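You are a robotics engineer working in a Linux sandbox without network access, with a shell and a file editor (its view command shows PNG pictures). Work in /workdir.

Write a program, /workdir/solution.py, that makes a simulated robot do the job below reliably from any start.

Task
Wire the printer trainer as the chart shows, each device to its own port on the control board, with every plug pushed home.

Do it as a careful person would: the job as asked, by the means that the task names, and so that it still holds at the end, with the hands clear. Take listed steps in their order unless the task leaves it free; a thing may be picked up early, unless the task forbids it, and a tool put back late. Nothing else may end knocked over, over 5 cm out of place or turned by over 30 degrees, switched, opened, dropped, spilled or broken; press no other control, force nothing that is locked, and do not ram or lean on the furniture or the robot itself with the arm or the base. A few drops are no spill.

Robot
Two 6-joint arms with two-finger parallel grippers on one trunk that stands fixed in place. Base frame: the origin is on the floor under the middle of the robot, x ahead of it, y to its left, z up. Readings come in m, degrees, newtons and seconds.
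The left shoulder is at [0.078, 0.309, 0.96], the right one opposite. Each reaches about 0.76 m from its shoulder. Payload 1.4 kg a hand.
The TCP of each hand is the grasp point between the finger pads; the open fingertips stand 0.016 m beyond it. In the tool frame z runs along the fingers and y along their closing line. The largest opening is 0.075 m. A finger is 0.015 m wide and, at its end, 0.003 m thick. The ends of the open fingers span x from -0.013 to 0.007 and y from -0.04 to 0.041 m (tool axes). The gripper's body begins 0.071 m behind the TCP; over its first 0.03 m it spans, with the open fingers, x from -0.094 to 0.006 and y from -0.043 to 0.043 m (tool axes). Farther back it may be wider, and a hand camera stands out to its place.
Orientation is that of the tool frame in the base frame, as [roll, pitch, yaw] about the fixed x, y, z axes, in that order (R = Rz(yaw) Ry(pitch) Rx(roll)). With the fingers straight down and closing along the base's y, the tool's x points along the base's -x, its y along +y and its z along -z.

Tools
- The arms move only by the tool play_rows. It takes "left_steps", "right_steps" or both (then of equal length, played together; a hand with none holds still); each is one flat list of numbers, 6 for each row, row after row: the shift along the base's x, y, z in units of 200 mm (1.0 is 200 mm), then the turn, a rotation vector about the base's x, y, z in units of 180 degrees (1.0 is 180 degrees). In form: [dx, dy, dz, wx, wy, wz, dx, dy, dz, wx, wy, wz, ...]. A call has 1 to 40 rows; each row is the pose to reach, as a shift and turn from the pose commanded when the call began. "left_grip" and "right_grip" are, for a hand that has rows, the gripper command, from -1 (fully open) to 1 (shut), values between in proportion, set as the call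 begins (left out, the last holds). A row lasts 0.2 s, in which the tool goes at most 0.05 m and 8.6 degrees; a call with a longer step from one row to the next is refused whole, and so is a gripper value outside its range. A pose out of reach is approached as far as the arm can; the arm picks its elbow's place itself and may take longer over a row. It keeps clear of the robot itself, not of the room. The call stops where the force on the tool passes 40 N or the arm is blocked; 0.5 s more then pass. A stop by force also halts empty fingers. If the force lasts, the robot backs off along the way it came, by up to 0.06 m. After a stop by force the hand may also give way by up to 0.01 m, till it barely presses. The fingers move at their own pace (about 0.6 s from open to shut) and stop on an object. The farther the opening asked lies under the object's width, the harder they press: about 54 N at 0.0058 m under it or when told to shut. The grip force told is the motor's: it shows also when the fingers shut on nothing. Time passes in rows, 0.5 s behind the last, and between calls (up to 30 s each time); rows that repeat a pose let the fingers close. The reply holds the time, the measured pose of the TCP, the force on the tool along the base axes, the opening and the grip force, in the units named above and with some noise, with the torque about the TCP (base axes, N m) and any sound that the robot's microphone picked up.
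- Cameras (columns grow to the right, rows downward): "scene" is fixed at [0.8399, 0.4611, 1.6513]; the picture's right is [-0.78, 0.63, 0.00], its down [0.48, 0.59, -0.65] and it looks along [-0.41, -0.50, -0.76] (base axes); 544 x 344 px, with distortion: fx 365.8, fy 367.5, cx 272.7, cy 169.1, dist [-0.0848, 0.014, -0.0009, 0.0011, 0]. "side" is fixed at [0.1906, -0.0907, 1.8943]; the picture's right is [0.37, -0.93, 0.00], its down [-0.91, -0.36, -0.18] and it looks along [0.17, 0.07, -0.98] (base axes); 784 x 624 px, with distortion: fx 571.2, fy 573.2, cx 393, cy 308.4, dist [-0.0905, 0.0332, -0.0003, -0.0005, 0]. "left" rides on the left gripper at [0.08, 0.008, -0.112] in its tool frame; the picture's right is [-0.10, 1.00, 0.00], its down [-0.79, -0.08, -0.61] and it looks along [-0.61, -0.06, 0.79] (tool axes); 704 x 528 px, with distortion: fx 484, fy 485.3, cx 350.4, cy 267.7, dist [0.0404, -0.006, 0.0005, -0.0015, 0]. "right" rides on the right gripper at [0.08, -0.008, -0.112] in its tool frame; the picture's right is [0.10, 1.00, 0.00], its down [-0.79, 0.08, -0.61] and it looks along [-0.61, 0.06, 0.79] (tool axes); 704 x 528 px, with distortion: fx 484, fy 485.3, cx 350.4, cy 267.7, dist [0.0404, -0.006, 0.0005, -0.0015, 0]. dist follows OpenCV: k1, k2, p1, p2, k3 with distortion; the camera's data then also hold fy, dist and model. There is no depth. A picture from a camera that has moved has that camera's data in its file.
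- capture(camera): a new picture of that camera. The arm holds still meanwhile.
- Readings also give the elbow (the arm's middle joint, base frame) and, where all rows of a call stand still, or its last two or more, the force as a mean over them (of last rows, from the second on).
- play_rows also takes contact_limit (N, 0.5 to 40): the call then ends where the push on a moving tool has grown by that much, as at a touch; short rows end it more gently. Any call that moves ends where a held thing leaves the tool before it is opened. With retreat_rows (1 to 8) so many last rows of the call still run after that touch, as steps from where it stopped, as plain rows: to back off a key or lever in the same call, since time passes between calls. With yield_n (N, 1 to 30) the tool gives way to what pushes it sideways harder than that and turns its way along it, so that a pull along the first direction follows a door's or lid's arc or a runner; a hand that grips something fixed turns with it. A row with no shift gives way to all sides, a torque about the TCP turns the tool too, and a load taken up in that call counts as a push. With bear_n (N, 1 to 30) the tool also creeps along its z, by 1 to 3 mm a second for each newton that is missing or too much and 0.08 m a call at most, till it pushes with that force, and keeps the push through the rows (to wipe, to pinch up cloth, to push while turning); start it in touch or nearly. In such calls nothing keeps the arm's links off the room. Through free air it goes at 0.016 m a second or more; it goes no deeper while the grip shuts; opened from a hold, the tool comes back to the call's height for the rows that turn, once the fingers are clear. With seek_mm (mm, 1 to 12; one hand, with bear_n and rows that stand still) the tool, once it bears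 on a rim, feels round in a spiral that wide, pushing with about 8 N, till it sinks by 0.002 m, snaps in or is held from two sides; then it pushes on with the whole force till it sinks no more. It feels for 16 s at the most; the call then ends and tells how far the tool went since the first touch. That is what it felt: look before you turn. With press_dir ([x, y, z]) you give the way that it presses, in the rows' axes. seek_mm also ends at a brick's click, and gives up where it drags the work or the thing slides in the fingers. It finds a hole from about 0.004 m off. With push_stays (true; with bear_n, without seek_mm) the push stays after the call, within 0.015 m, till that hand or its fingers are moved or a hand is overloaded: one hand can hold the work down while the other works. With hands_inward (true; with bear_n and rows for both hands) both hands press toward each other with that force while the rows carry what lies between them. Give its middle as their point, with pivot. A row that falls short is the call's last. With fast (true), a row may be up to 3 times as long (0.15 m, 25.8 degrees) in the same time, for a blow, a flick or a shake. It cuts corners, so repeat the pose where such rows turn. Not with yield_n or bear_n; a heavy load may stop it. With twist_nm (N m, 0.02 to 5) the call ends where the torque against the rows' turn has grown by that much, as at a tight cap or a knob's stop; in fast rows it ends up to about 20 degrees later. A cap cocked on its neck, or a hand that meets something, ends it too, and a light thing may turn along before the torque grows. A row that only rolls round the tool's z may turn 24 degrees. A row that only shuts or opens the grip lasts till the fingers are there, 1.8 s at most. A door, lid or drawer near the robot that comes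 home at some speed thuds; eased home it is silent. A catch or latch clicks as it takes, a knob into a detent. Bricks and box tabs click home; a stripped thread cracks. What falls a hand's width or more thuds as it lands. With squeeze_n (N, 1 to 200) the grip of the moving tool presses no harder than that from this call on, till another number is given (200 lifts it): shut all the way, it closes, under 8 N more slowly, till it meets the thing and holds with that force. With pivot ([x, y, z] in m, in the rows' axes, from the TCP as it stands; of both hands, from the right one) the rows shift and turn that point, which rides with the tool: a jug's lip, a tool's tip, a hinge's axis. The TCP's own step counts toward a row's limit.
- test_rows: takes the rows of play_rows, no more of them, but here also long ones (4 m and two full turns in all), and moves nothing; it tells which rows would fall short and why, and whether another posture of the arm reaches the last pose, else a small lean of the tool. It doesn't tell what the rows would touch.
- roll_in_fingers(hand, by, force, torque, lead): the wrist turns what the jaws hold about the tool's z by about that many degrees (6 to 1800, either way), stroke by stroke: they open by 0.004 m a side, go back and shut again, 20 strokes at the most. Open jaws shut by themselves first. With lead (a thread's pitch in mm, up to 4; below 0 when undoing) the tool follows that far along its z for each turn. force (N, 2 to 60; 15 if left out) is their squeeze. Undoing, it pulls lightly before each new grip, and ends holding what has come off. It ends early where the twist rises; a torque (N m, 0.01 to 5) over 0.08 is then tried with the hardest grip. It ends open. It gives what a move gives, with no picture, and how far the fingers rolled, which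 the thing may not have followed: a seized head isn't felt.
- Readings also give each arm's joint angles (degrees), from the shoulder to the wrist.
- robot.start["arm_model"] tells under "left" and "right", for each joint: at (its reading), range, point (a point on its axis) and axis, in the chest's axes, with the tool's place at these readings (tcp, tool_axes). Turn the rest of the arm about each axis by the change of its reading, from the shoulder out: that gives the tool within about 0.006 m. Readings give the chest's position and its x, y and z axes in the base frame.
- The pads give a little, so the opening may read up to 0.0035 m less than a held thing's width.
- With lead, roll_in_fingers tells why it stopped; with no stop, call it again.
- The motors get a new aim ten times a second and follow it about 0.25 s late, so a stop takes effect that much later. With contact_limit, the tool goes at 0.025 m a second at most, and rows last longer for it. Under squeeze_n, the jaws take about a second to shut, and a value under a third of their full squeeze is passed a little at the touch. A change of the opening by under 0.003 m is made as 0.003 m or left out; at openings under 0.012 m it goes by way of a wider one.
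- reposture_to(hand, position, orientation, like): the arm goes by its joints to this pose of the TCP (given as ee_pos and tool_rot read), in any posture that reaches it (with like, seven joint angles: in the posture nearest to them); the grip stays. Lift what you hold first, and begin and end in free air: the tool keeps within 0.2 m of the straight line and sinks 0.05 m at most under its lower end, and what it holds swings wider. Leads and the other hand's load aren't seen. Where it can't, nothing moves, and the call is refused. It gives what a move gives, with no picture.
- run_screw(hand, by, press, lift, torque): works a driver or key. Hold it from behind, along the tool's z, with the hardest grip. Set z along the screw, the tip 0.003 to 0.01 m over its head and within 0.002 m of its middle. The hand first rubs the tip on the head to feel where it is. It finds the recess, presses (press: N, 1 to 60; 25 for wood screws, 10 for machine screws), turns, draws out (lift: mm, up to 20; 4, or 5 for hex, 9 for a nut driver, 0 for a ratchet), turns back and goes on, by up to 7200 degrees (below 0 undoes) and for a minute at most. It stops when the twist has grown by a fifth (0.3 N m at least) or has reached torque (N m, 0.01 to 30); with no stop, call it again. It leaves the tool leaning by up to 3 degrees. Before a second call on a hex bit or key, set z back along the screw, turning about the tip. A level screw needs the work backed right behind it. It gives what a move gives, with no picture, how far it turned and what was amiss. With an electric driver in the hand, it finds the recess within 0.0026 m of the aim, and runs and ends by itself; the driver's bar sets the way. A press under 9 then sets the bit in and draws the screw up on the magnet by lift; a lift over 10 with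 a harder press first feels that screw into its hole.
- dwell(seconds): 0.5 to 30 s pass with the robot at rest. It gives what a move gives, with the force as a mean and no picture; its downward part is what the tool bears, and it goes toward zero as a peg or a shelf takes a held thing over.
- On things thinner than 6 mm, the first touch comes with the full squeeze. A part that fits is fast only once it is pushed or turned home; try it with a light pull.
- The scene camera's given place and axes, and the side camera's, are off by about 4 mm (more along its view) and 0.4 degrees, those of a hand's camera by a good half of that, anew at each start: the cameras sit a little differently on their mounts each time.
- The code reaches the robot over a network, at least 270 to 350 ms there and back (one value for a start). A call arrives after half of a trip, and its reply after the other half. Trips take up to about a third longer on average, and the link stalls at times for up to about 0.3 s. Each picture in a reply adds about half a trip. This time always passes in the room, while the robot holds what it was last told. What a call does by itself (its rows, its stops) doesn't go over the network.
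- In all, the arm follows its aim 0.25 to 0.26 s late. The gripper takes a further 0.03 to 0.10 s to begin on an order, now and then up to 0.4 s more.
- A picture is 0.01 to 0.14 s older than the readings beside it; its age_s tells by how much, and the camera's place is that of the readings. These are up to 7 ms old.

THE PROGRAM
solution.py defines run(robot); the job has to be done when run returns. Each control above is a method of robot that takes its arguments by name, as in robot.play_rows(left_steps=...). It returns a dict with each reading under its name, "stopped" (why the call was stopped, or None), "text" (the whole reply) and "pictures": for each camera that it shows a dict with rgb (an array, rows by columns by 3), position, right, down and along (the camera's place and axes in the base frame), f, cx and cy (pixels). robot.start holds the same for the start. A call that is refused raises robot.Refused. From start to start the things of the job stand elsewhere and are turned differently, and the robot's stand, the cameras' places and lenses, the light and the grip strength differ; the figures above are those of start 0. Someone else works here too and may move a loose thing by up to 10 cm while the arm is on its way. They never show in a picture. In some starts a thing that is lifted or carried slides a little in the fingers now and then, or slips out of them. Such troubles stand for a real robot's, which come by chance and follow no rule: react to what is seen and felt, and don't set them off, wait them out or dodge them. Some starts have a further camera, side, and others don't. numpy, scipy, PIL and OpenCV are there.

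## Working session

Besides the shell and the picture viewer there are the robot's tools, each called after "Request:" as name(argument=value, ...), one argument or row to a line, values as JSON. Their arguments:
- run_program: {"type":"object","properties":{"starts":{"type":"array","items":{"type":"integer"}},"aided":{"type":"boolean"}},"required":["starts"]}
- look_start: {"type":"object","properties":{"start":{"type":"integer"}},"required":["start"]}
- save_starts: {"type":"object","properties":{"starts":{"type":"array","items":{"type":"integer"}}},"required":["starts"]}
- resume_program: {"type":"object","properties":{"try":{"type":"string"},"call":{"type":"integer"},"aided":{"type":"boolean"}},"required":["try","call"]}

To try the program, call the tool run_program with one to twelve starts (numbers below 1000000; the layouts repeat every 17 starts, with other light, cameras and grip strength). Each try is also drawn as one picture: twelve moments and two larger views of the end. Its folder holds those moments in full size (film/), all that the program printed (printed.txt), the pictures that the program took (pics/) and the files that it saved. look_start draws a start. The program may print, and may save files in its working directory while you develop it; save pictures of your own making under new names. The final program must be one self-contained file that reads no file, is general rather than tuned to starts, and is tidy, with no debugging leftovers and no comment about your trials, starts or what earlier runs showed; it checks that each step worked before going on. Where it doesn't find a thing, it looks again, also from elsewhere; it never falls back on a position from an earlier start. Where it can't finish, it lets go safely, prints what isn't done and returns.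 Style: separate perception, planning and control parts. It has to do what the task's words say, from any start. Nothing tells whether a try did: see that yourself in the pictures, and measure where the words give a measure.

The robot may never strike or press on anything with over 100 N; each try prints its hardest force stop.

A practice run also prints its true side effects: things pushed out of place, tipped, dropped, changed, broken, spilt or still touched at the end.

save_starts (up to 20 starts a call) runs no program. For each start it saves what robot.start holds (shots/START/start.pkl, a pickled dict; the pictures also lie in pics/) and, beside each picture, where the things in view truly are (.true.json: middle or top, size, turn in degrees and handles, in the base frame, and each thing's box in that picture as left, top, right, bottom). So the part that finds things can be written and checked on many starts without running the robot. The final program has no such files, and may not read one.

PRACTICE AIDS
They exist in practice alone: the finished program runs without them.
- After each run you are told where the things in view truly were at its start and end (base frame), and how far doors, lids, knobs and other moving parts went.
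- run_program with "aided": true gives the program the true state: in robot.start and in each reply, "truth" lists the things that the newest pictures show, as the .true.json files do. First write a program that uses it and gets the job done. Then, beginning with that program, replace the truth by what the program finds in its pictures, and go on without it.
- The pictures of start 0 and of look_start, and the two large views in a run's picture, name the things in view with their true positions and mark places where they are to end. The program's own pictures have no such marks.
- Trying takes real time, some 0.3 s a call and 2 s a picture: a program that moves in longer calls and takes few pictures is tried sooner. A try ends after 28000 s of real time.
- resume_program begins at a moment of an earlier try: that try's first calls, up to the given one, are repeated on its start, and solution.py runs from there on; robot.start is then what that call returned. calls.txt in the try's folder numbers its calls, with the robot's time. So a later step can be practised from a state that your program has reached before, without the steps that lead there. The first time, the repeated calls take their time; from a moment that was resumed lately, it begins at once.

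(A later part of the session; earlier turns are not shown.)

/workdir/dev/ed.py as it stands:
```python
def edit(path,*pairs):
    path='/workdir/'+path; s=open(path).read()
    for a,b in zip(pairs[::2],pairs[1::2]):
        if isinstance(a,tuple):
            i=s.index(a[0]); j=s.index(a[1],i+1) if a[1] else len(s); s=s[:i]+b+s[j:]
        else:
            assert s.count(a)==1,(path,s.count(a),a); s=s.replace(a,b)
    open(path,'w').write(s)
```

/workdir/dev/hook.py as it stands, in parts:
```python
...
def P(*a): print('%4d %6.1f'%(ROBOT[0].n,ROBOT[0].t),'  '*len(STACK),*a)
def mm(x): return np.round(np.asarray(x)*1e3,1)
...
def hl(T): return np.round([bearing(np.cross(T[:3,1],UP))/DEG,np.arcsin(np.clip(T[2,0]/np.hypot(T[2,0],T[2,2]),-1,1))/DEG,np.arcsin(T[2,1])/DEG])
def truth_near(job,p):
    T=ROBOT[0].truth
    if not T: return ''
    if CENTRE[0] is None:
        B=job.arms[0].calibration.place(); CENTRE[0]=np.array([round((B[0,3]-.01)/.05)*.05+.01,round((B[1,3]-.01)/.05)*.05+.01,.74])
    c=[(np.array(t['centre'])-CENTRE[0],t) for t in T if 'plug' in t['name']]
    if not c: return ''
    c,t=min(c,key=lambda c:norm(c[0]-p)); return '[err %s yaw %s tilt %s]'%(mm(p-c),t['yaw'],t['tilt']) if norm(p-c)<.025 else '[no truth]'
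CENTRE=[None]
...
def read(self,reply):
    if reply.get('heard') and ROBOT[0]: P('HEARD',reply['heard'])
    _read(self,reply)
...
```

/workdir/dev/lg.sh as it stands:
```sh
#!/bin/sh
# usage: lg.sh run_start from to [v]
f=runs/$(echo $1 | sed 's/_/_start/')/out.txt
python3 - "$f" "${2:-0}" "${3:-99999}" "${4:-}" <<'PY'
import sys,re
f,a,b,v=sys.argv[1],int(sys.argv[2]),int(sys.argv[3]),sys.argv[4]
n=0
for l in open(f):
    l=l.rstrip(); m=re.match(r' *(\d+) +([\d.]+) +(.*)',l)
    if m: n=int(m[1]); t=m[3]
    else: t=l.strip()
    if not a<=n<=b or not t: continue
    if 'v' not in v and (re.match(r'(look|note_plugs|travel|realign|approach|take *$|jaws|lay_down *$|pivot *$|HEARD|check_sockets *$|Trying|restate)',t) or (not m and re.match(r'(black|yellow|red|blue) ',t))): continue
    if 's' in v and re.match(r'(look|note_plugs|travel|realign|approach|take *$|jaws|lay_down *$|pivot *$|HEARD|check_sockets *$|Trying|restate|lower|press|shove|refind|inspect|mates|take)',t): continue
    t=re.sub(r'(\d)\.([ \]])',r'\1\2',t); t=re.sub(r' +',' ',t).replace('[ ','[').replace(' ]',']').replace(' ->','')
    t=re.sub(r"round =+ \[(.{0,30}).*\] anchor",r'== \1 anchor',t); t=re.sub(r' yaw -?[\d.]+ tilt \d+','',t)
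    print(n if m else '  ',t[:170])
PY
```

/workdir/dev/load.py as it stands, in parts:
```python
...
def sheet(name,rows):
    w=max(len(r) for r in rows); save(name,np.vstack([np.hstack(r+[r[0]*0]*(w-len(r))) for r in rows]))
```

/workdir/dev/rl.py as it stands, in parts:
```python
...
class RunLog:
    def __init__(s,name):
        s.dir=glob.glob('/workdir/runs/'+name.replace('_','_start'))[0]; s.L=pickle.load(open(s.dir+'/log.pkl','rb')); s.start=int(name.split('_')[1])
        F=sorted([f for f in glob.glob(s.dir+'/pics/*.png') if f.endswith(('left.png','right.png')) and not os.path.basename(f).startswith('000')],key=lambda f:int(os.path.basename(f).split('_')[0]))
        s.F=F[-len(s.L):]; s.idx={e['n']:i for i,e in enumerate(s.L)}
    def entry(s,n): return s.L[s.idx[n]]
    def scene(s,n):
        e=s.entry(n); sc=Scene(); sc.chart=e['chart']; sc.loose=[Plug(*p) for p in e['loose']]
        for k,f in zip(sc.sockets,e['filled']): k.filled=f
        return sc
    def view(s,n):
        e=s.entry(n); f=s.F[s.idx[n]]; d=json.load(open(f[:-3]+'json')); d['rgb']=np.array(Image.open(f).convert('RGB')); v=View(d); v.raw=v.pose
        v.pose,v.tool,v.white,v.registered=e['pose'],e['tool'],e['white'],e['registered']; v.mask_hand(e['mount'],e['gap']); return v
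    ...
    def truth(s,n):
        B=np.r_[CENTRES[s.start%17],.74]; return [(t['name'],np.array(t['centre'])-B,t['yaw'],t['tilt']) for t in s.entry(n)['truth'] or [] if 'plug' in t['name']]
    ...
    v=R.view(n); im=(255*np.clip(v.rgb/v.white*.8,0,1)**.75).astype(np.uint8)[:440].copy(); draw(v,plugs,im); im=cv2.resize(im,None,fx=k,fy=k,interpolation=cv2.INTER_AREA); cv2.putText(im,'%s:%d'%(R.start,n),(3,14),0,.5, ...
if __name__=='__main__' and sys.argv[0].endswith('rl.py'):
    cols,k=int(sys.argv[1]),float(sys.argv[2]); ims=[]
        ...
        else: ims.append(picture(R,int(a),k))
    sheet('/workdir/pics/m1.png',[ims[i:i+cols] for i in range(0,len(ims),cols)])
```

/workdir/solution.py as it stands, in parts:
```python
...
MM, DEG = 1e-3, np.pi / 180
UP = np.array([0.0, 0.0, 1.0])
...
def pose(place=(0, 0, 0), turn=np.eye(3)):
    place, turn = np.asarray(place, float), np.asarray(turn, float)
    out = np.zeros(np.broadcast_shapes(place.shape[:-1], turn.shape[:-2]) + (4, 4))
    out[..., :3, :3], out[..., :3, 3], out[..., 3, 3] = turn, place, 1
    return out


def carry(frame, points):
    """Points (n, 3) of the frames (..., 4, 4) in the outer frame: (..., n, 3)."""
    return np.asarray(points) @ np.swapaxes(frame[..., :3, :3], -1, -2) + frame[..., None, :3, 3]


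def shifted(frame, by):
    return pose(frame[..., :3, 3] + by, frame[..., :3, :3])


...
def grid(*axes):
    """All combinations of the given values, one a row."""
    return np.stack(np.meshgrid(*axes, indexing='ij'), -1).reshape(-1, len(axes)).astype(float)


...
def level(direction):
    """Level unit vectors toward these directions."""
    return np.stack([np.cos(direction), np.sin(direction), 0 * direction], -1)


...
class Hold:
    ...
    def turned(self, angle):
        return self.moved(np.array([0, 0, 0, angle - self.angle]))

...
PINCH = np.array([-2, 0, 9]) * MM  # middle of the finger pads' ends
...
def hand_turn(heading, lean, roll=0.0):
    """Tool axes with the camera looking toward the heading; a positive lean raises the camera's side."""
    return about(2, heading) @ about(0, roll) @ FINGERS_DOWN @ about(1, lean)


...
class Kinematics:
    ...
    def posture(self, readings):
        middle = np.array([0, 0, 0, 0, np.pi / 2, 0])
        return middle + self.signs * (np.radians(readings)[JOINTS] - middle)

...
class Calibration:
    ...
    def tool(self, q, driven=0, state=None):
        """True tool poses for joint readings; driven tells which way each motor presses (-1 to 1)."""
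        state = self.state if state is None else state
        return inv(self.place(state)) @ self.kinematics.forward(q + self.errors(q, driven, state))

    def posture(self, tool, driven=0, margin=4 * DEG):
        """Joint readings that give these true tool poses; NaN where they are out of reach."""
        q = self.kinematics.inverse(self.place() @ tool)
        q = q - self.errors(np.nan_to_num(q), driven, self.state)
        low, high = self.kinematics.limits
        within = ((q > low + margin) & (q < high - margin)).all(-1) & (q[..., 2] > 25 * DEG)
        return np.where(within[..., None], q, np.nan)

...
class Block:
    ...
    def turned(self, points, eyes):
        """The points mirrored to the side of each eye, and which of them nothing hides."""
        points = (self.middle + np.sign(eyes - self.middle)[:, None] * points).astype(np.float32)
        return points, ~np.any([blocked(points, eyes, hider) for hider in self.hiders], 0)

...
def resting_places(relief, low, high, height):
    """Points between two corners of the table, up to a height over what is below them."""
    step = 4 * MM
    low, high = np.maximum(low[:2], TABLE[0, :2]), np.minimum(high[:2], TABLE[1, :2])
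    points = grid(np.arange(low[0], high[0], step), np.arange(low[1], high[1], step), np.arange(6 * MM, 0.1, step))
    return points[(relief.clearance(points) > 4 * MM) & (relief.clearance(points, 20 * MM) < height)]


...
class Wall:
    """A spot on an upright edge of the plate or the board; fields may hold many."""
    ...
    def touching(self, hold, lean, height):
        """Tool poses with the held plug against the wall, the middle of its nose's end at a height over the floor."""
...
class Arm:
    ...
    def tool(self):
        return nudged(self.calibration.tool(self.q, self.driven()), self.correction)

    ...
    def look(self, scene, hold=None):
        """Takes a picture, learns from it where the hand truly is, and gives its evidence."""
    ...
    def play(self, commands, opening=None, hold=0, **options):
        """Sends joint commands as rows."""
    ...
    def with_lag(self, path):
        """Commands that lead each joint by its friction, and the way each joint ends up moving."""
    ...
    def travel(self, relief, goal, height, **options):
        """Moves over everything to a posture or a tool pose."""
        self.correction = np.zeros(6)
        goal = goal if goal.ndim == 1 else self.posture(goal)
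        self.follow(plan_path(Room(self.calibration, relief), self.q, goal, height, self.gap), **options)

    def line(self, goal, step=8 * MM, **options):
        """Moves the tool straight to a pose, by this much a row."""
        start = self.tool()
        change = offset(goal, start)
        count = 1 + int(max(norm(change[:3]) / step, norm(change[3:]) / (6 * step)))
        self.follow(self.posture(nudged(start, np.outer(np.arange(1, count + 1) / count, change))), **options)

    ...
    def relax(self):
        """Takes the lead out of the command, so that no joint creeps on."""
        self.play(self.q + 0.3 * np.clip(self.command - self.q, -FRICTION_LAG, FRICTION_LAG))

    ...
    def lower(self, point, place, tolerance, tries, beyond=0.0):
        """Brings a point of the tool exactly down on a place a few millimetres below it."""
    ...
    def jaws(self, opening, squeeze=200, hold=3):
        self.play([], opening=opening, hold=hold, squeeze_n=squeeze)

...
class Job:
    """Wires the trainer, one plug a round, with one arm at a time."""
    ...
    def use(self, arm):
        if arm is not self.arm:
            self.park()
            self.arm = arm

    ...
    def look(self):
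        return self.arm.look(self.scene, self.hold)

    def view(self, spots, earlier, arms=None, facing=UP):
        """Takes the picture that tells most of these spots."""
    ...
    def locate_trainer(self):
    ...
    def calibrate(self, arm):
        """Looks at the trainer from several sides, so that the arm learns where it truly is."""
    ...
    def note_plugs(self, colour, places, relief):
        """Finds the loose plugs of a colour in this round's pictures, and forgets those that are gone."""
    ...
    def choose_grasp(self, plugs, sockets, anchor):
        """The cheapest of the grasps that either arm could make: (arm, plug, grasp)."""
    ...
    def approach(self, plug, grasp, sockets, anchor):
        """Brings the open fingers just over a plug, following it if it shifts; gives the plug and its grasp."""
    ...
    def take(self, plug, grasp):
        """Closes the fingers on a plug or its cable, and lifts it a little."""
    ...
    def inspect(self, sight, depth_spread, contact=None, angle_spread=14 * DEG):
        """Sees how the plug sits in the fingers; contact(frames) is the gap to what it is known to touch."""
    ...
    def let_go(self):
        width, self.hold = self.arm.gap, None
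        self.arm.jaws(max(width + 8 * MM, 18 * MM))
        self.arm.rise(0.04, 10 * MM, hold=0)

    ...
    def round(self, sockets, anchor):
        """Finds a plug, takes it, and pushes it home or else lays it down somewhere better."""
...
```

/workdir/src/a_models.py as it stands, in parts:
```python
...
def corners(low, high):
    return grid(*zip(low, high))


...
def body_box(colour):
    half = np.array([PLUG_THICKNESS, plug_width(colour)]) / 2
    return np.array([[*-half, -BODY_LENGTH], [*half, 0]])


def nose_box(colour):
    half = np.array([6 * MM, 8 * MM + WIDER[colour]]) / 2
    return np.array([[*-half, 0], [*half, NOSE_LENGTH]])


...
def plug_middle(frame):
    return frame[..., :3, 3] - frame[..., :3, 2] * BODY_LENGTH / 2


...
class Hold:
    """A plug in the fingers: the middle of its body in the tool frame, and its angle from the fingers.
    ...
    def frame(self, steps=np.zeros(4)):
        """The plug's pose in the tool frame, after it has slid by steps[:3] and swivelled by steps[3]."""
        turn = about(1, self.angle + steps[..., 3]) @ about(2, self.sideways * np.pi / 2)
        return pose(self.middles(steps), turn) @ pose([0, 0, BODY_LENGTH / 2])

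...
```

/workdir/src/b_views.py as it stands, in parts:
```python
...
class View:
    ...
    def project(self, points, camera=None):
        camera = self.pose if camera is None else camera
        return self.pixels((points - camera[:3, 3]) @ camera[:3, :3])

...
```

```bash
cd /workdir; cat > dev/x_common.py <<'EOF'

def true_hold(job):
    a=job.arm; T=a.tool(); p=carry(T,[PINCH])[0]; truth_near(job,p)
    c=[(np.array(t['centre'])-CENTRE[0],t) for t in ROBOT[0].truth if 'plug' in t['name']]
    if not c: return 'none'
    c,t=min(c,key=lambda c:norm(c[0]-p)); loc=carry(inv(T),[c])[0]
    h=level((t['yaw']+90)*DEG)*np.sin(t['tilt']*DEG); v=np.cos(t['tilt']*DEG)*UP
    if h@T[:3,0]<0: h=-h
    th=[np.arctan2((T[:3,:3].T@n)[0],(T[:3,:3].T@n)[2])/DEG for n in (h-v,-h-v,h+v)]
    return 'true %s tilt %d th %s'%(mm(loc),t['tilt'],np.round(th))
def st(job,tag,look=True):
    a=job.arm; r=ROBOT[0].last; g=r.get(a.hand+'_gripper_force')
    if look:
        F=a.force; s=_look(job)
    P('>>',tag,'pinch',mm(carry(a.tool(),[PINCH])[0]),hl(a.tool()),'gap %.1f grip %s'%(a.gap*1e3,g),'F',a.force,true_hold(job) if look else '')
def _look(job): return job.arm.look(job.scene,job.hold)
def setup(job,hands=('right',)):
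    job.locate_trainer(); job.arms=[a for a in job.arms if a.hand in hands]
    for arm in job.arms: job.sights+=job.calibrate(arm)
def grab(job,side=-1,colour='black',lean=None):
    relief=job.scene.relief(); job.sights=[]
    spots=grid(np.linspace(-0.15,0.1,12),side*np.linspace(0.2,0.29,4),[8*MM])
    for _ in range(2): job.sights.append(job.view(spots,job.sights))
    plugs=job.note_plugs(colour,resting_places(relief,np.array([-0.22,min(side*.14,side*.42)]),np.array([0.2,max(side*.14,side*.42)]),22*MM),relief)
    sockets=[s for s in job.scene.sockets if s.colour==colour]
    arm,plug,grasp=job.choose_grasp(plugs,sockets,None); job.use(arm)
    plug,grasp=job.approach(plug,grasp,sockets,None); job.take(plug,grasp); return sockets
EOF
cat > dev/x1.py <<'EOF'
def work(job):
    setup(job); arm=job.arms[0]
    for trial,(lean,z0,sq) in enumerate([(-30,4,1),(-30,4,0),(-30,-3,1)]):
      try:
        sockets=grab(job); st(job,'taken'); arm.jaws(0); st(job,'54N')
        hold=job.hold; x=carry(arm.tool(),[PINCH])[0][0]
        wall=Wall(np.array([np.clip(x,-.11,0),-.2,0]),level(-np.pi/2),np.array(.012),np.array(-np.pi/2)); way=level(wall.heading)
        first=shifted(wall.touching(hold,lean*DEG,z0*MM),way*(7 if z0>0 else 35)*MM)
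        arm.travel(job.relief(),shifted(first,10*MM*UP),0.07); arm.relax(); st(job,'over'); job.inspect(job.look(),4*MM); hold=job.hold
        first=shifted(wall.touching(hold,lean*DEG,z0*MM),way*(7 if z0>0 else 35)*MM)
        arm.lower(PINCH,carry(first,[PINCH])[0],3*MM,2); st(job,'low')
        if sq: arm.jaws(0,sq,4)
        else: arm.play([],opening=arm.gap+0.9*MM,hold=4,squeeze_n=200)
        st(job,'loose')
        tools=shifted(first,np.outer(np.arange(1,15)*3*MM,-way)); cmds=arm.with_lag(arm.posture(tools))[0]
        for k in range(0,14,2):
            arm.play(cmds[k:k+2],hold=2); st(job,'stroke %d'%(3*k+6))
        arm.jaws(0); st(job,'shut'); arm.line(shifted(arm.tool(),way*8*MM+25*MM*UP)); st(job,'away')
        job.hold=hold.turned(20*DEG); job.inspect(job.look(),10*MM,angle_spread=25*DEG)
        arm.travel(job.relief(),pose([-.03+.04*trial,-.25,.045],hand_turn(-90*DEG,20*DEG)),0.07); arm.relax(); job.let_go()
      except Setback as e:
        if job.hold: job.let_go()
Job.work=work
EOF
cat > dev/mkx.sh <<'EOF'
cd /workdir; x=$1; shift; cat src/*.py dev/dbg.py dev/hook.py dev/x_common.py dev/$x.py > solution.py; for a in "$@"; do echo "$a" >> solution.py; done; python3 -c "exec(open('solution.py').read())"
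EOF
sh dev/mkx.sh x1
```

```text
(no output)
```

Request:
run_program(
  starts=[0,4],
  aided=true,
)

```text
start 0: the program ran to its end; ended at 281 s after 160 calls; force stops 0; side effects: none; picture: runs/022_start0/film.png
truly, at the start (base frame, m): black lead middle [0.337, 0.077, 0.743]; black plug middle [0.322, -0.02, 0.746], turned -177.0 degrees; black plug middle [0.362, -0.018, 0.746], turned -177.0 degrees; black lead middle [0.347, -0.504, 0.743]; black plug middle [0.368, -0.407, 0.746], turned -23.0 degrees; black plug middle [0.405, -0.423, 0.746], turned -23.0 degrees; black lead middle [0.469, 0.168, 0.743]; black plug middle [0.435, 0.076, 0.746], turned 171.0 degrees; black plug middle [0.474, 0.069, 0.746], turned 171.0 degrees; black lead middle [0.491, -0.567, 0.744]; black plug middle [0.472, -0.47, 0.746], turned 0.0 degrees; black plug middle [0.512, -0.47, 0.746], turned 0.0 degrees; yellow lead middle [0.568, 0.162, 0.743]; yellow plug middle [0.515, 0.079, 0.746], turned 159.0 degrees; yellow plug middle [0.552, 0.065, 0.746], turned 159.0 degrees; blue lead middle [0.535, -0.504, 0.743]
truly, at the end (base frame, m): black lead middle [0.337, 0.077, 0.743]; black plug middle [0.322, -0.02, 0.746], turned -177.0 degrees; black plug middle [0.362, -0.018, 0.746], turned -177.0 degrees; black lead middle [0.381, -0.508, 0.743]; black plug middle [0.371, -0.408, 0.746], turned -6.0 degrees; black plug middle [0.409, -0.414, 0.746], turned -2.0 degrees; black lead middle [0.469, 0.168, 0.743]; black plug middle [0.435, 0.076, 0.746], turned 171.0 degrees; black plug middle [0.474, 0.069, 0.746], turned 171.0 degrees; black lead middle [0.498, -0.508, 0.745]; black plug middle [0.483, -0.412, 0.746], turned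 -6.0 degrees; black plug middle [0.534, -0.411, 0.746], turned -12.0 degrees; yellow lead middle [0.568, 0.162, 0.743]; yellow plug middle [0.515, 0.079, 0.746], turned 159.0 degrees; yellow plug middle [0.552, 0.065, 0.746], turned 159.0 degrees; blue lead middle [0.536, -0.504, 0.743]

start 4: the program ran to its end; ended at 264 s after 161 calls; force stops 0; side effects: none; picture: runs/022_start4/film.png
truly, at the start (base frame, m): black lead middle [0.287, 0.069, 0.743]; black plug middle [0.297, -0.029, 0.746], turned -162.0 degrees; black plug middle [0.336, -0.016, 0.746], turned -162.0 degrees; black lead middle [0.404, -0.57, 0.743]; black plug middle [0.345, -0.491, 0.746], turned 25.0 degrees; black plug middle [0.381, -0.474, 0.746], turned 25.0 degrees; black lead middle [0.36, 0.148, 0.743]; black plug middle [0.367, 0.05, 0.746], turned -164.0 degrees; black plug middle [0.406, 0.06, 0.746], turned -164.0 degrees; black lead middle [0.472, -0.567, 0.743]; black plug middle [0.435, -0.475, 0.746], turned 10.0 degrees; black plug middle [0.474, -0.468, 0.746], turned 10.0 degrees; yellow lead middle [0.454, 0.145, 0.743]; yellow plug middle [0.471, 0.048, 0.746], turned -158.0 degrees; yellow plug middle [0.508, 0.063, 0.746], turned -158.0 degrees; blue lead middle [0.557, -0.557, 0.743]
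truly, at the end (base frame, m): black lead middle [0.287, 0.069, 0.743]; black plug middle [0.297, -0.029, 0.746], turned -162.0 degrees; black plug middle [0.336, -0.016, 0.746], turned -162.0 degrees; black lead middle [0.404, -0.57, 0.743]; black plug middle [0.345, -0.491, 0.746], turned 25.0 degrees; black plug middle [0.381, -0.474, 0.746], turned 25.0 degrees; black lead middle [0.36, 0.148, 0.743]; black plug middle [0.367, 0.05, 0.746], turned -164.0 degrees; black plug middle [0.406, 0.06, 0.746], turned -164.0 degrees; black lead middle [0.444, -0.558, 0.745]; black plug middle [0.43, -0.459, 0.746], turned -3.0 degrees; black plug middle [0.469, -0.463, 0.746], turned -2.0 degrees; yellow lead middle [0.454, 0.145, 0.743]; yellow plug middle [0.471, 0.048, 0.746], turned -158.0 degrees; yellow plug middle [0.508, 0.063, 0.746], turned -158.0 degrees; blue lead middle [0.557, -0.557, 0.743]
```

```bash
cd /workdir; for s in 0 4; do dev/lg.sh 022_$s 0 | grep ">>\|inspect\|!!\|choose\|Error\|line" | cut -c1-150; done
```

```text
13 choose_grasp right [-38 -280 7] cost 3.1 [-92 15 0] hold [1.6 0 12.8] 72.2 open 32
25 inspect hold [1.8 0.9 13.6] 63.4 q0.76 tip [-32.6 -265.5 40.5] gap 16.3 [err [2 -2 1.4]]
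26 >> taken pinch [-34 -287.8 48.1] [-91 14 0] gap 16.3 grip None F [3.9 -2.8 -3.2] true [3.3 -1.2 15.6] tilt 90 th [76 -104 76]
28 >> 54N pinch [-34 -288 48.4] [-91 14 0] gap 16.0 grip 52.9 F [3.9 -1.9 -2.6] true [3.5 -0.2 15.9] tilt 90 th [76 -104 76]
31 >> over pinch [-36.2 -216.9 31.9] [-90 -29 -0] gap 16.0 grip 52.8 F [-0.1 -1 0.8] true [3 -0.8 14.1] tilt 47 th [76 -18 162]
32 inspect hold [1.6 0.8 13.7] 59.5 q0.83 tip [-35.6 -206.8 10.6] gap 16.0 [err [1.5 -0.9 1.1]]
35 >> low pinch [-33.5 -218.1 26] [-90 -29 0] gap 16.0 grip 52.9 F [-4.1 -0.1 1.4] true [2.8 0.4 13.2] tilt 47 th [76 -18 162]
37 >> loose pinch [-33.9 -218.2 25] [-90 -29 0] gap 16.6 grip 5.7 F [-1.3 0.5 2.1] true [3.7 0.9 12.7] tilt 47 th [76 -18 162]
39 >> stroke 6 pinch [-34.1 -216.6 25.7] [-91 -30 0] gap 16.6 grip 4.9 F [0 -0.7 -0.2] true [3.7 0.1 13.5] tilt 46 th [76 -16 164]
41 >> stroke 12 pinch [-34.6 -216.1 26.9] [-91 -31 0] gap 16.6 grip 5.9 F [-1.6 -1.9 -0.7] true [3.4 0.5 13.9] tilt 45 th [76 -14 166]
43 >> stroke 18 pinch [-34.9 -215.3 28.2] [-91 -32 0] gap 16.6 grip 5.4 F [0 -3.4 -0.7] true [3.8 -0.2 13.8] tilt 44 th [76 -12 168]
45 >> stroke 24 pinch [-35.1 -213.7 29.4] [-92 -33 1] gap 16.6 grip 5.0 F [-1.3 -3.3 -0.1] true [2.6 0 14.8] tilt 40 th [73 -7 173]
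47 >> stroke 30 pinch [-35.3 -209.3 30.7] [-91 -34 0] gap 16.6 grip 4.5 F [-1.6 -3.9 -0.1] true [1.7 0.2 15.8] tilt 30 th [64 4 -176]
49 >> stroke 36 pinch [-35.5 -204.3 31.3] [-92 -34 1] gap 17.0 grip 4.4 F [-1.6 -2 0.9] true [-0.4 0.6 18] tilt 18 th [52 16 -164]
51 >> stroke 42 pinch [-35.3 -195 32.2] [-91 -34 0] gap 17.0 grip 4.3 F [-3.7 -2 0.1] true [-3.2 0.4 19.7] tilt 1 th [35 33 -147]
53 >> shut pinch [-35.3 -194.6 32.3] [-91 -34 0] gap 16.0 grip 53.8 F [-3.5 -3.3 0] true [-3.6 0.4 20] tilt 2 th [36 32 -148]
55 >> away pinch [-37.3 -199.7 54.4] [-91 -34 1] gap 16.0 grip 53.6 F [-0.5 0.4 -4.2] true [-3.9 0.4 19.3] tilt 2 th [36 32 -148]
56 inspect hold [-4.1 0.8 18.9] 23.7 q0.69 tip [-36.4 -210.3 29.8] gap 16.0 [err [0.5 -0.1 0.5]]
64 choose_grasp right [-29 -236 7] cost 2.5 [-85 15 0] hold [1.6 0 12.9] 73.8 open 32
76 inspect hold [1.5 0.6 15] 67.4 q0.74 tip [-26.2 -218.4 42.4] gap 16.3 [err [0.5 -0.1 2.2]]
77 >> taken pinch [-24.7 -241 50.3] [-84 14 1] gap 16.3 grip None F [0.5 0.2 -3.3] true [1.1 0.1 17.3] tilt 90 th [76 -104 76]
79 >> 54N pinch [-24.4 -241.1 50.6] [-84 14 1] gap 16.0 grip 53.3 F [3.2 -1.8 -1.9] true [1.2 -0.2 17.6] tilt 90 th [76 -104 76]
82 >> over pinch [-29.8 -216 30.7] [-90 -29 -1] gap 16.0 grip 53.6 F [1.7 0.3 0.5] true [1.8 -0.2 15.8] tilt 48 th [77 -19 161]
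83 inspect hold [0.8 0.7 15.9] 65.2 q0.79 tip [-29.3 -206.3 8.9] gap 16.0 [err [0.8 -0.9 0.4]]
86 >> low pinch [-24.5 -217.3 25.5] [-90 -29 1] gap 16.0 grip 53.1 F [-1.6 -0.1 2.7] true [1.9 0.4 15.5] tilt 47 th [76 -18 162]
88 >> loose pinch [-25.4 -217.3 23.6] [-90 -29 0] gap 17.0 grip 0.1 F [-3.1 0.8 1.9] true [2.4 -1.8 26.6] tilt 90 th [119 -61 119]
90 >> stroke 6 pinch [-26.3 -216.1 26.2] [-90 -30 -0] gap 17.0 grip 0.1 F [-5.8 0 -0.3] true [3 -0.6 29.4] tilt 90 th [120 -60 120]
92 >> stroke 12 pinch [-23.9 -209.3 27.3] [-90 -30 0] gap 17.0 grip 0.1 F [-3.6 0 0] true [-2.4 -3.1 33.7] tilt 90 th [120 -60 120]
94 >> stroke 18 pinch [-23.4 -204.4 27.4] [-90 -30 0] gap 17.0 grip 0.0 F [-4 -0.8 -1] true [-6.6 -3.6 36.3] tilt 90 th [120 -60 120]
96 >> stroke 24 pinch [-23.1 -197.1 27.6] [-90 -30 0] gap 17.0 grip 0.2 F [-3.1 -0.4 -0.1] true [-12.8 -4 40.1] tilt 90 th [120 -60 120]
98 >> stroke 30 pinch [-22.9 -191.4 27.7] [-90 -30 0] gap 17.0 grip 0.2 F [-3.5 -0.4 -0.5] true [-17.8 -4.2 43.1] tilt 90 th [120 -60 120]
100 >> stroke 36 pinch [-22 -186.5 27.9] [-90 -30 1] gap 17.0 grip 0.1 F [-2.1 -0.7 -0.3] true [-21.9 -5.1 45.6] tilt 90 th [120 -60 120]
102 >> stroke 42 pinch [-21.6 -179.7 27.9] [-90 -30 1] gap 17.0 grip 0.0 F [-1 -1 -0.8] true [-27.8 -5.5 49] tilt 90 th [120 -60 120]
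104 >> shut pinch [-22.3 -179.5 28] [-90 -30 1] gap 0.0 grip 41.8 F [-2.4 -0.7 0.4] true [-27.9 -4.7 49.2] tilt 90 th [120 -60 120]
106 >> away pinch [-22.2 -184.3 49.6] [-90 -30 1] gap 0.0 grip 41.8 F [0.3 0.9 -2.9] true [-13 -5 65.6] tilt 90 th [120 -60 120]
107 !! inspect the plug has slipped out
113 choose_grasp right [-105 -233 7] cost 3.1 [-113 15 0] hold [1.7 -0 12.5] 73.8 open 32
127 inspect hold [-0.3 0.6 13.1] 65.7 q0.73 tip [-97.2 -217.1 38.6] gap 16.6 [err [-0.1 -0.5 1.5]]
128 >> taken pinch [-105.7 -235.8 45.1] [-113 15 -0] gap 16.6 grip None F [0.9 0.1 -3] true [-0.2 0.5 14.8] tilt 90 th [75 -105 75]
130 >> 54N pinch [-105.3 -236.1 46.2] [-113 15 -0] gap 16.0 grip 53.1 F [-0.4 0.8 -3] true [-1 0.4 14.6] tilt 90 th [75 -105 75]
133 >> over pinch [-103 -246.6 25.2] [-90 -30 1] gap 16.0 grip 52.8 F [-2.3 0.7 0.1] true [0.8 -0.1 14.5] tilt 45 th [75 -15 165]
134 inspect hold [-1.1 0.7 13.9] 61.8 q0.73 tip [-102 -238.7 5.3] gap 16.0 [err [-0.2 -1.2 1.5]]
136 >> low pinch [-106.2 -245.8 19.3] [-90 -29 -0] gap 16.0 grip 53.2 F [-0.3 0.5 2.8] true [0.5 0.3 13.7] tilt 46 th [75 -17 163]
138 >> loose pinch [-106.4 -245.7 19.2] [-90 -29 -0] gap 16.6 grip 5.4 F [-1.1 0.6 2.8] true [0.8 0.4 14.6] tilt 46 th [75 -17 163]
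140 >> stroke 6 pinch [-106.5 -245.3 19.1] [-90 -31 -0] gap 16.6 grip 5.4 F [3.3 -2.1 1.4] true [0.9 0.5 13.2] tilt 44 th [75 -13 167]
142 >> stroke 12 pinch [-107.8 -239.2 19.2] [-90 -32 -0] gap 16.6 grip 5.4 F [2.2 -1 -2.6] true [1 0.8 13.3] tilt 43 th [75 -11 169]
144 >> stroke 18 pinch [-107.2 -233 19.2] [-90 -32 -0] gap 16.6 grip 5.3 F [0.6 -1.4 -1.8] true [0.7 0.2 13.4] tilt 44 th [76 -12 168]
146 >> stroke 24 pinch [-105.5 -226.6 19.1] [-90 -32 0] gap 16.6 grip 5.2 F [2.8 -1.2 -1.3] true [0.4 0.5 13.5] tilt 44 th [76 -12 168]
148 >> stroke 30 pinch [-105 -221.1 18.9] [-90 -32 0] gap 16.6 grip 5.9 F [4.4 -2 -2.1] true [0.7 1 13.1] tilt 44 th [76 -12 168]
150 >> stroke 36 pinch [-105.9 -214.4 19] [-90 -31 0] gap 16.6 grip 5.1 F [2.4 -0.9 -2.6] true [1 0.9 13] tilt 44 th [75 -13 167]
152 >> stroke 42 pinch [-105.8 -213 20] [-91 -32 0] gap 16.6 grip 5.2 F [2.4 -3.6 -3.5] true [0.7 0.8 13.2] tilt 43 th [75 -11 169]
154 >> shut pinch [-105.9 -213.1 20.1] [-91 -32 0] gap 16.0 grip 53.8 F [2.4 -2.7 -2.9] true [0.8 0.9 13.3] tilt 43 th [75 -11 169]
156 >> away pinch [-106.4 -217.6 42.3] [-90 -32 0] gap 16.0 grip 54.1 F [0.4 1.7 -2.9] true [0.5 0.4 13.7] tilt 43 th [75 -11 169]
157 inspect hold [-1.5 0.8 14.2] 58.8 q0.66 tip [-105.5 -212.1 21.6] gap 16.0 [err [0.4 -2.1 0.7]]
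157 !! travel a pose is out of reach
13 choose_grasp right [-25 -236 6] cost 2.4 [-81 15 0] hold [1.5 0 13.3] 73.3 open 32
26 inspect hold [3.4 -0.1 16.8] 68.3 q0.78 tip [-31.1 -216.2 34.8] gap 16.6 [err [0.9 -0.8 0.9]]
27 >> taken pinch [-26.6 -241 43.3] [-80 15 -1] gap 16.6 grip None F [-1 -0.4 -3.3] true [3.2 -1.1 18] tilt 91 th [76 -106 74]
29 >> 54N pinch [-26.3 -241.3 44.2] [-80 15 -1] gap 15.8 grip 51.9 F [0.9 0.2 -3.1] true [3.4 -0.3 17.9] tilt 91 th [76 -106 74]
32 >> over pinch [-29.2 -222.2 35.7] [-90 -29 -0] gap 15.8 grip 52.1 F [-1.1 -0.5 0.9] true [4.3 -1.8 17.7] tilt 47 th [76 -18 162]
33 inspect hold [3.1 -0.2 16.6] 63.4 q0.76 tip [-29.5 -211.4 11.6] gap 15.8 [err [1.6 -0.4 1.6]]
36 >> low pinch [-25.2 -219.6 30.3] [-90 -28 1] gap 15.8 grip 51.4 F [-1 0 1.7] true [4.3 -1 17.3] tilt 48 th [76 -20 160]
38 >> loose pinch [-25.9 -219.8 29.3] [-90 -28 1] gap 16.9 grip 6.3 F [-1.9 0.1 2.6] true [4.5 -0.2 17.2] tilt 48 th [76 -20 160]
40 >> stroke 6 pinch [-23.7 -217.6 30.6] [-90 -30 1] gap 16.9 grip 5.6 F [0.1 -0.7 1.1] true [3.8 -1.4 17.9] tilt 46 th [76 -16 164]
42 >> stroke 12 pinch [-22.4 -214.7 33.9] [-91 -31 1] gap 16.9 grip 5.8 F [5 -2.5 -2.9] true [4.1 -0.8 18] tilt 46 th [77 -15 165]
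44 >> stroke 18 pinch [-21.5 -212.5 36.1] [-91 -32 1] gap 16.9 grip 5.8 F [5.7 -2.4 -1.6] true [4.2 -0.8 18.2] tilt 45 th [77 -13 167]
46 >> stroke 24 pinch [-22.1 -204.9 36.9] [-91 -32 1] gap 16.9 grip 5.5 F [5.6 -1.5 -2.8] true [4.4 -1.2 17.8] tilt 45 th [77 -13 167]
48 >> stroke 30 pinch [-21.5 -198.3 36.9] [-91 -32 1] gap 16.9 grip 5.5 F [5.2 -1.6 -1.2] true [3.9 -0.8 18.1] tilt 45 th [77 -13 167]
50 >> stroke 36 pinch [-22.4 -193.1 37] [-91 -31 1] gap 16.9 grip 5.8 F [5.3 -0.7 -1.7] true [3.8 -0.9 18.4] tilt 45 th [76 -14 166]
52 >> stroke 42 pinch [-21.3 -186.4 37.1] [-91 -31 2] gap 16.9 grip 5.9 F [3.9 -1.5 -1.5] true [4.2 -0.1 18.3] tilt 45 th [76 -14 166]
54 >> shut pinch [-22.2 -186 37.1] [-91 -31 1] gap 15.8 grip 57.2 F [2.5 -1 -1.1] true [3.8 -0.1 18.5] tilt 45 th [76 -14 166]
56 >> away pinch [-21.9 -191.6 64.9] [-91 -31 3] gap 15.8 grip 56.8 F [0 0.8 -4] true [3.3 -0.6 18.5] tilt 45 th [76 -14 166]
57 inspect hold [-0.1 0.5 21.9] 47.8 q0.69 tip [-20 -191.6 35.8] gap 15.8 [err [1.2 -4.7 -0.9]]
65 choose_grasp right [-29 -240 6] cost 2.6 [-87 15 0] hold [1.5 0 13.2] 75.3 open 32
78 inspect hold [2.8 -0.2 16.2] 79.8 q0.78 tip [-30.5 -221 37.4] gap 16.6 [err [0.4 -0.9 -1]]
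79 >> taken pinch [-28.9 -245.5 41.9] [-87 15 0] gap 16.6 grip None F [0.2 -0.6 -2.8] true [4 -0.7 15.6] tilt 90 th [75 -105 75]
81 >> 54N pinch [-28 -245.9 44.4] [-87 15 0] gap 15.8 grip 54.7 F [2.7 -2.5 -3.2] true [3.3 -0.6 16] tilt 90 th [75 -105 75]
84 >> over pinch [-31.5 -224 29.9] [-90 -29 -1] gap 15.8 grip 55.0 F [1.2 0.6 0.1] true [4.5 -0.4 14.5] tilt 47 th [76 -18 162]
85 inspect hold [1.4 -0.3 18.5] 79.1 q0.67 tip [-32 -211.9 8.3] gap 15.8 [err [0.1 -4.7 -2.1]]
88 >> low pinch [-26.5 -220.8 28.6] [-90 -28 1] gap 15.8 grip 55.6 F [-1.1 0 1.6] true [4.5 -0.6 15.2] tilt 48 th [76 -20 160]
90 >> loose pinch [-26.9 -220.7 27.9] [-90 -28 1] gap 16.9 grip 0.1 F [-1.1 0.9 2.1] true [8.9 -2.3 28] tilt 88 th [116 -60 120]
92 >> stroke 6 pinch [-27.3 -217.5 28.3] [-90 -30 0] gap 16.9 grip 0.0 F [-0.3 -0.9 1.8] true [6.9 -1.7 29.6] tilt 88 th [118 -58 122]
94 >> stroke 12 pinch [-28.3 -212.3 27.2] [-90 -30 0] gap 16.9 grip 0.1 F [5.1 -1.6 -2.7] true [1.9 -0.7 31.2] tilt 88 th [118 -58 122]
96 >> stroke 18 pinch [-27.6 -206.7 27] [-90 -30 0] gap 16.9 grip 0.0 F [5.4 -2.4 -2] true [-3.1 -1.3 33.9] tilt 88 th [118 -58 122]
98 >> stroke 24 pinch [-28.2 -199.8 27.8] [-90 -30 -0] gap 16.9 grip 0.0 F [5.9 -1.6 -2] true [-8.8 -0.6 37.9] tilt 88 th [118 -58 122]
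100 >> stroke 30 pinch [-26.5 -193.3 28.5] [-91 -30 0] gap 16.9 grip 0.0 F [5.9 -1.8 -1.9] true [-14.1 -2.3 41.8] tilt 88 th [118 -58 122]
102 >> stroke 36 pinch [-26.4 -187.5 28.5] [-90 -30 0] gap 16.9 grip 0.1 F [5.7 -0.9 -3.2] true [-18.9 -2.5 44.7] tilt 88 th [118 -58 122]
104 >> stroke 42 pinch [-27.6 -180.3 27.7] [-90 -30 0] gap 16.9 grip 0.0 F [5.6 -1.4 -2.4] true [-25.6 -1.2 47.6] tilt 88 th [118 -58 122]
106 >> shut pinch [-29.1 -179.8 27.7] [-91 -30 -0] gap 0.0 grip 44.0 F [3.8 -1.4 -2.8] true [-26.1 0.6 47.8] tilt 88 th [118 -58 122]
108 >> away pinch [-27 -187 54] [-91 -30 0] gap 0.0 grip 43.8 F [-0.5 0.6 -3.5] true [-6.9 -1.7 67] tilt 88 th [118 -58 122]
109 !! inspect the plug has slipped out
115 choose_grasp right [18 -222 6] cost 2.1 [-98 15 0] hold [1.6 0 13.1] 74.9 open 32
127 inspect hold [2.4 -0.2 15.1] 71.6 q0.81 tip [19 -203.2 37.7] gap 16.6 [err [-0.6 0 -0.3]]
128 >> taken pinch [15.8 -226.9 43.6] [-98 15 -0] gap 16.6 grip None F [-1.2 0.5 -2.9] true [2.5 0.3 15.1] tilt 90 th [75 -105 75]
130 >> 54N pinch [16.4 -227.1 44.7] [-98 15 -0] gap 15.8 grip 55.5 F [-1.2 0.9 -3.4] true [2.7 -0.3 15.2] tilt 90 th [75 -105 75]
133 >> over pinch [-3.4 -250.5 24.6] [-90 -29 -0] gap 15.8 grip 55.6 F [2.7 -1.2 1.1] true [3.5 -0.6 15.7] tilt 46 th [75 -17 163]
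134 inspect hold [1.3 0.2 16] 62.4 q0.68 tip [-3.2 -241.2 1.7] gap 15.8 [err [0.7 -2.1 0.8]]
137 >> low pinch [-0.4 -246.9 20.8] [-90 -28 1] gap 15.8 grip 55.1 F [-0.6 0.5 3.6] true [3.3 -0.7 15] tilt 47 th [75 -19 161]
139 >> loose pinch [-0.3 -246.8 20.8] [-90 -28 1] gap 16.9 grip 5.5 F [-1.7 0.7 3.4] true [3.2 -0.8 15] tilt 47 th [75 -19 161]
141 >> stroke 6 pinch [2.1 -244.7 21.5] [-90 -30 1] gap 16.9 grip 5.6 F [2.7 -1.4 1.6] true [3.7 -1.2 15.5] tilt 46 th [76 -16 164]
143 >> stroke 12 pinch [1.8 -238.8 21.7] [-90 -30 0] gap 16.9 grip 5.3 F [5.1 -2.1 -2.6] true [3 -0.9 16.1] tilt 46 th [76 -16 164]
145 >> stroke 18 pinch [-0.4 -233.1 22.1] [-90 -30 0] gap 16.9 grip 5.8 F [6.7 -2.6 -2.2] true [3 -0.6 15.5] tilt 46 th [76 -16 164]
147 >> stroke 24 pinch [1.5 -226.1 22.3] [-90 -30 1] gap 16.9 grip 5.3 F [5.9 -2.3 -2.5] true [3.1 -0.6 15.6] tilt 46 th [76 -16 164]
149 >> stroke 30 pinch [3.2 -220.7 22.6] [-90 -30 1] gap 16.9 grip 5.5 F [6.1 -1.5 -2] true [3.7 -0.3 15.7] tilt 46 th [76 -16 164]
151 >> stroke 36 pinch [3.1 -215.3 22.5] [-90 -30 1] gap 16.9 grip 5.9 F [6.2 -1.6 -3.1] true [3.4 -1.3 15.7] tilt 46 th [76 -16 164]
153 >> stroke 42 pinch [3 -214.8 23.7] [-91 -31 1] gap 16.9 grip 4.9 F [6.1 -4.3 -3.4] true [3.1 -1.1 16] tilt 45 th [76 -14 166]
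155 >> shut pinch [2.8 -214.7 24.2] [-91 -31 1] gap 15.8 grip 56.6 F [5.9 -3.1 -3.8] true [2.8 -0.9 15.6] tilt 45 th [76 -14 166]
157 >> away pinch [6.1 -220.7 53.1] [-91 -32 2] gap 15.8 grip 56.9 F [0.8 0.4 -3] true [2.8 -1.4 15.5] tilt 45 th [77 -14 166]
158 inspect hold [0.4 0.4 17.2] 58.5 q0.63 tip [7.4 -214.9 28.9] gap 15.8 [err [1.8 -3 -0]]
158 !! travel a pose is out of reach
```

```bash
cd /workdir; cat dev/load.py | head -40; cat > dev/t21.py <<'EOF'
exec(open('/workdir/dev/rl.py').read())
def true_frame(R,n,guess=None):
    e=R.entry(n); T=e['tool']; p=carry(T,[PINCH])[0]; tr=R.truth(n)
    if not tr: return None
    name,c,yaw,tilt=min(tr,key=lambda t:norm(t[1]-p))
    if norm(c-p)>.025: return None
    h=level((yaw+90)*DEG)*np.sin(tilt*DEG); v=np.cos(tilt*DEG)*UP
    if h@T[:3,0]<0: h=-h
    th=[np.arctan2((T[:3,:3].T@k)[0],(T[:3,:3].T@k)[2]) for k in (h-v,-h-v)]
    return carry(inv(T),[c])[0],th
if __name__=='__main__':
    ims=[]
    for name,n,k in (('022_0',25,0),('022_0',32,0),('022_0',47,0),('022_0',49,0),('022_0',56,1),('022_4',33,0),('022_4',85,0),('022_4',158,0)):
        R=RunLog(name); v=R.view(n); loc,th=true_frame(R,n); H=Hold('black',loc,th[k]); F=v.tool@H.frame()
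        c=v.project(plug_middle(F)[None])[0].astype(int); K=4; a=c-[45,60]
        im=cv2.resize((255*np.clip(v.rgb/v.white*1.0,0,1)**.5).astype(np.uint8)[a[1]:a[1]+120,a[0]:a[0]+90],None,fx=K,fy=K,interpolation=cv2.INTER_CUBIC)
        for box in (body_box('black'),nose_box('black')):
            for p in (v.project(carry(F,corners(*box)))-a+.5)*K-.5: cv2.circle(im,tuple(np.round(p).astype(int)),2,(255,0,0),-1)
        cv2.putText(im,'%s %d th%.0f'%(name,n,th[k]/DEG),(3,14),0,.5,(255,255,0),1); ims.append(im)
    sheet('/workdir/pics/m1.png',[ims[:4],ims[4:]])
EOF
python3 dev/t21.py
```

```text
import glob,pickle,sys,time
for f in sorted(glob.glob('/workdir/src/*.py'))+['/workdir/dev/dbg.py']: exec(compile(open(f).read(),f,'exec'))
CENTRES={0:(.51,-.19),1:(.51,.01),2:(.41,-.24),3:(.41,-.23),4:(.46,-.24),5:(.51,-.14),6:(.41,-.09),7:(.51,-.09),8:(.41,-.19),9:(.41,-.24),10:(.51,-.24),11:(.46,-.14),12:(.41,-.19),13:(.41,-.24),14:(.41,-.09),15:(.46,-.14),16:(.51,-.09)}
def survey(n):
    log=pickle.load(open(glob.glob('/workdir/runs/01[34]_start%d/log.pkl'%n)[0],'rb')); out=[]
    for e in log:
        if e[0]!='cal': v=fat(e[1]); v.hand=e[0]; v.truth=e[2]; out.append(v)
    return out
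def save(name,rgb): cv2.imwrite(name,np.clip(rgb,0,255).astype(np.uint8)[...,::-1] if rgb.ndim==3 else np.clip(rgb,0,255).astype(np.uint8))
def whites(V):
    for h in ('left','right'):
        W=[plate_white(u) for u in V if getattr(u,'hand','right')==h]; W=[w for w in W if w is not None]
        for u in V:
            if getattr(u,'hand','right')==h and W: u.white=np.median(W,0)
    return V
def true_plugs(truth,n):
    B=np.r_[CENTRES[n%17],.74]; out=[]
    for t in truth:
        if 'plug' in t['name']:
            R=plug_turn((t['yaw']+90)*DEG); c=np.array(t['centre'])-B
            out.append((t['name'].split()[0],pose(c+R[:,2]*0.0095,R),t['tilt']))
    return out
def draw(v,plugs,im=None,col=(0,255,0),k=1):
    im=np.clip(v.rgb/v.white*200,0,255).astype(np.uint8) if im is None else im
    for p in plugs:
        for box in (body_box(p.colour),nose_box(p.colour)):
            px=(v.project(carry(p.frame,corners(*box)))+.5)*k-.5
            if abs(px).max()>3000*k: continue
            for i in range(8):
                for b in (1,2,4):
                    if not i&b: cv2.line(im,tuple((px[i]*16).astype(int).tolist()),tuple((px[i|b]*16).astype(int).tolist()),col,1,cv2.LINE_AA,4)
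    return im
def angles(F):
    z=F[:3,2]; d=np.arctan2(z[1],z[0]); dip=np.arcsin(-z[2]); M=plug_turn(d,dip).T@F[:3,:3]; return np.r_[d,dip,(np.arctan2(M[1,0],M[0,0])+np.pi/4)%np.pi-np.pi/4]/DEG
def survey2(n): return whites([fat(d) for d in pickle.load(open('/workdir/data/s%d.pkl'%n,'rb'))])
def crops(views,plugs,at,size=0.04,px=200):
    out=[]
    for v in views:
        c=v.project(at[None])[0]; d=(at-v.pose[:3,3])@v.pose[:3,2]; k=px/(2*size*v.lens[0,0]/max(d,.05))
        u=View.__new__(View); u.__dict__.update(v.__dict__); u.lens=v.lens.copy(); u.lens[:2]*=k; u.lens[:2,2]+=px/2-c*kTraceback (most recent call last):
  File "/workdir/dev/t21.py", line 14, in <module>
    R=RunLog(name); v=R.view(n); loc,th=true_frame(R,n); H=Hold('black',loc,th[k]); F=v.tool@H.frame()
                      ~~~~~~^^^
  File "<string>", line 15, in view
  File "<string>", line 9, in entry
KeyError: 47
```

View /workdir/pics/m1.png

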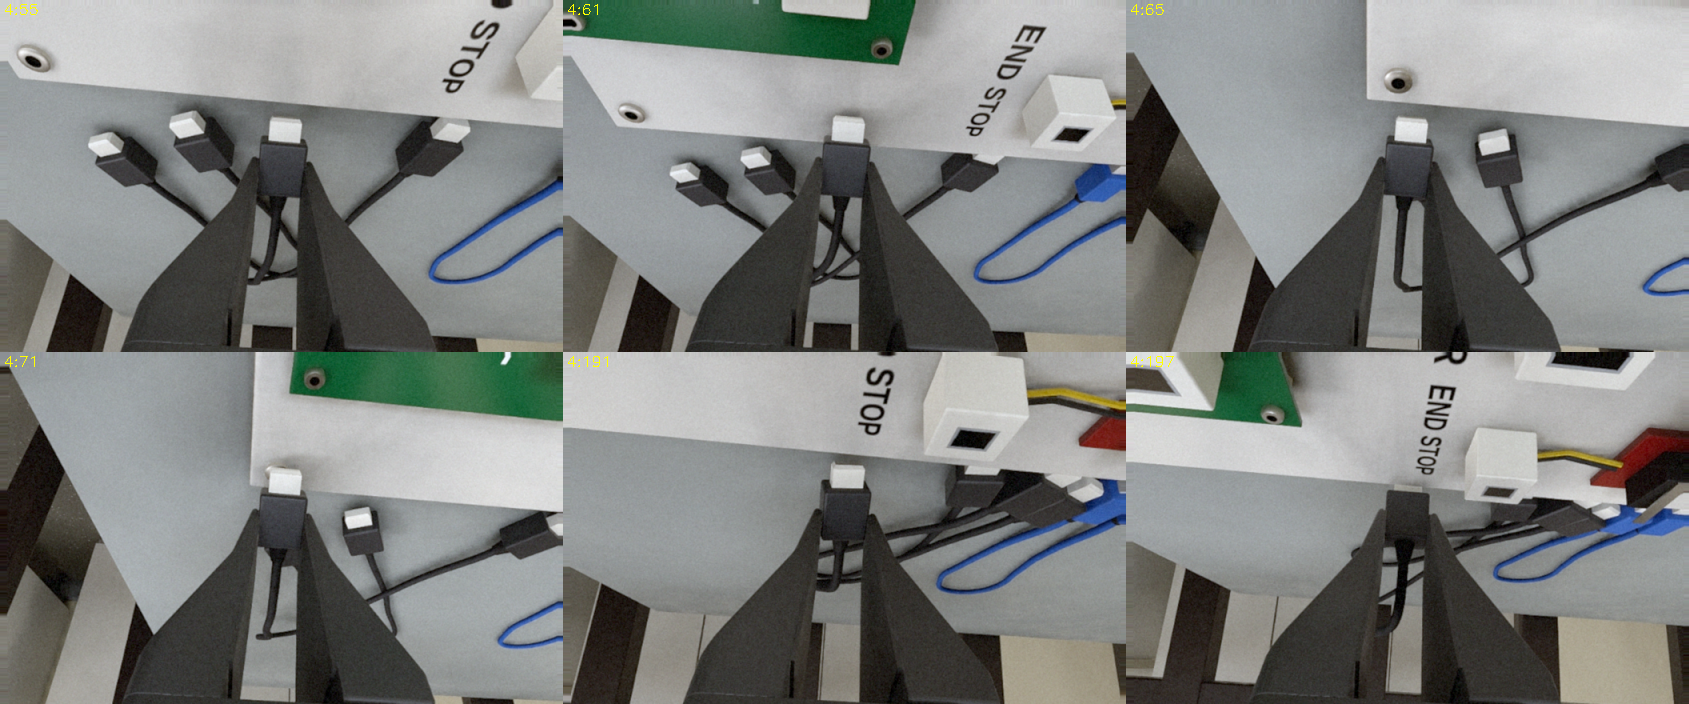

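```bash
cd /workdir; python3 - <<'EOF'
exec(open('dev/ed.py').read())
edit('dev/rl.py',"s.F=F[-len(s.L):]; s.idx={e['n']:i for i,e in enumerate(s.L)}","""s.idx={e['n']:i for i,e in enumerate(s.L)}
        caps=[int(l.split()[0]) for l in open(s.dir+'/calls.txt') if 'capture' in l]; s.F=dict(zip(caps[::-1],F[::-1]))""","f=s.F[s.idx[n]]","f=s.F[n]")
edit('dev/x_common.py',"def _look(job): return job.arm.look(job.scene,job.hold)","def _look(job): return job.look()")
edit('dev/t21.py',"('022_0',47,0),('022_0',49,0)","('021_4',197,0),('021_4',202,1)")
EOF
python3 dev/t21.py
```

```text
(no output)
```

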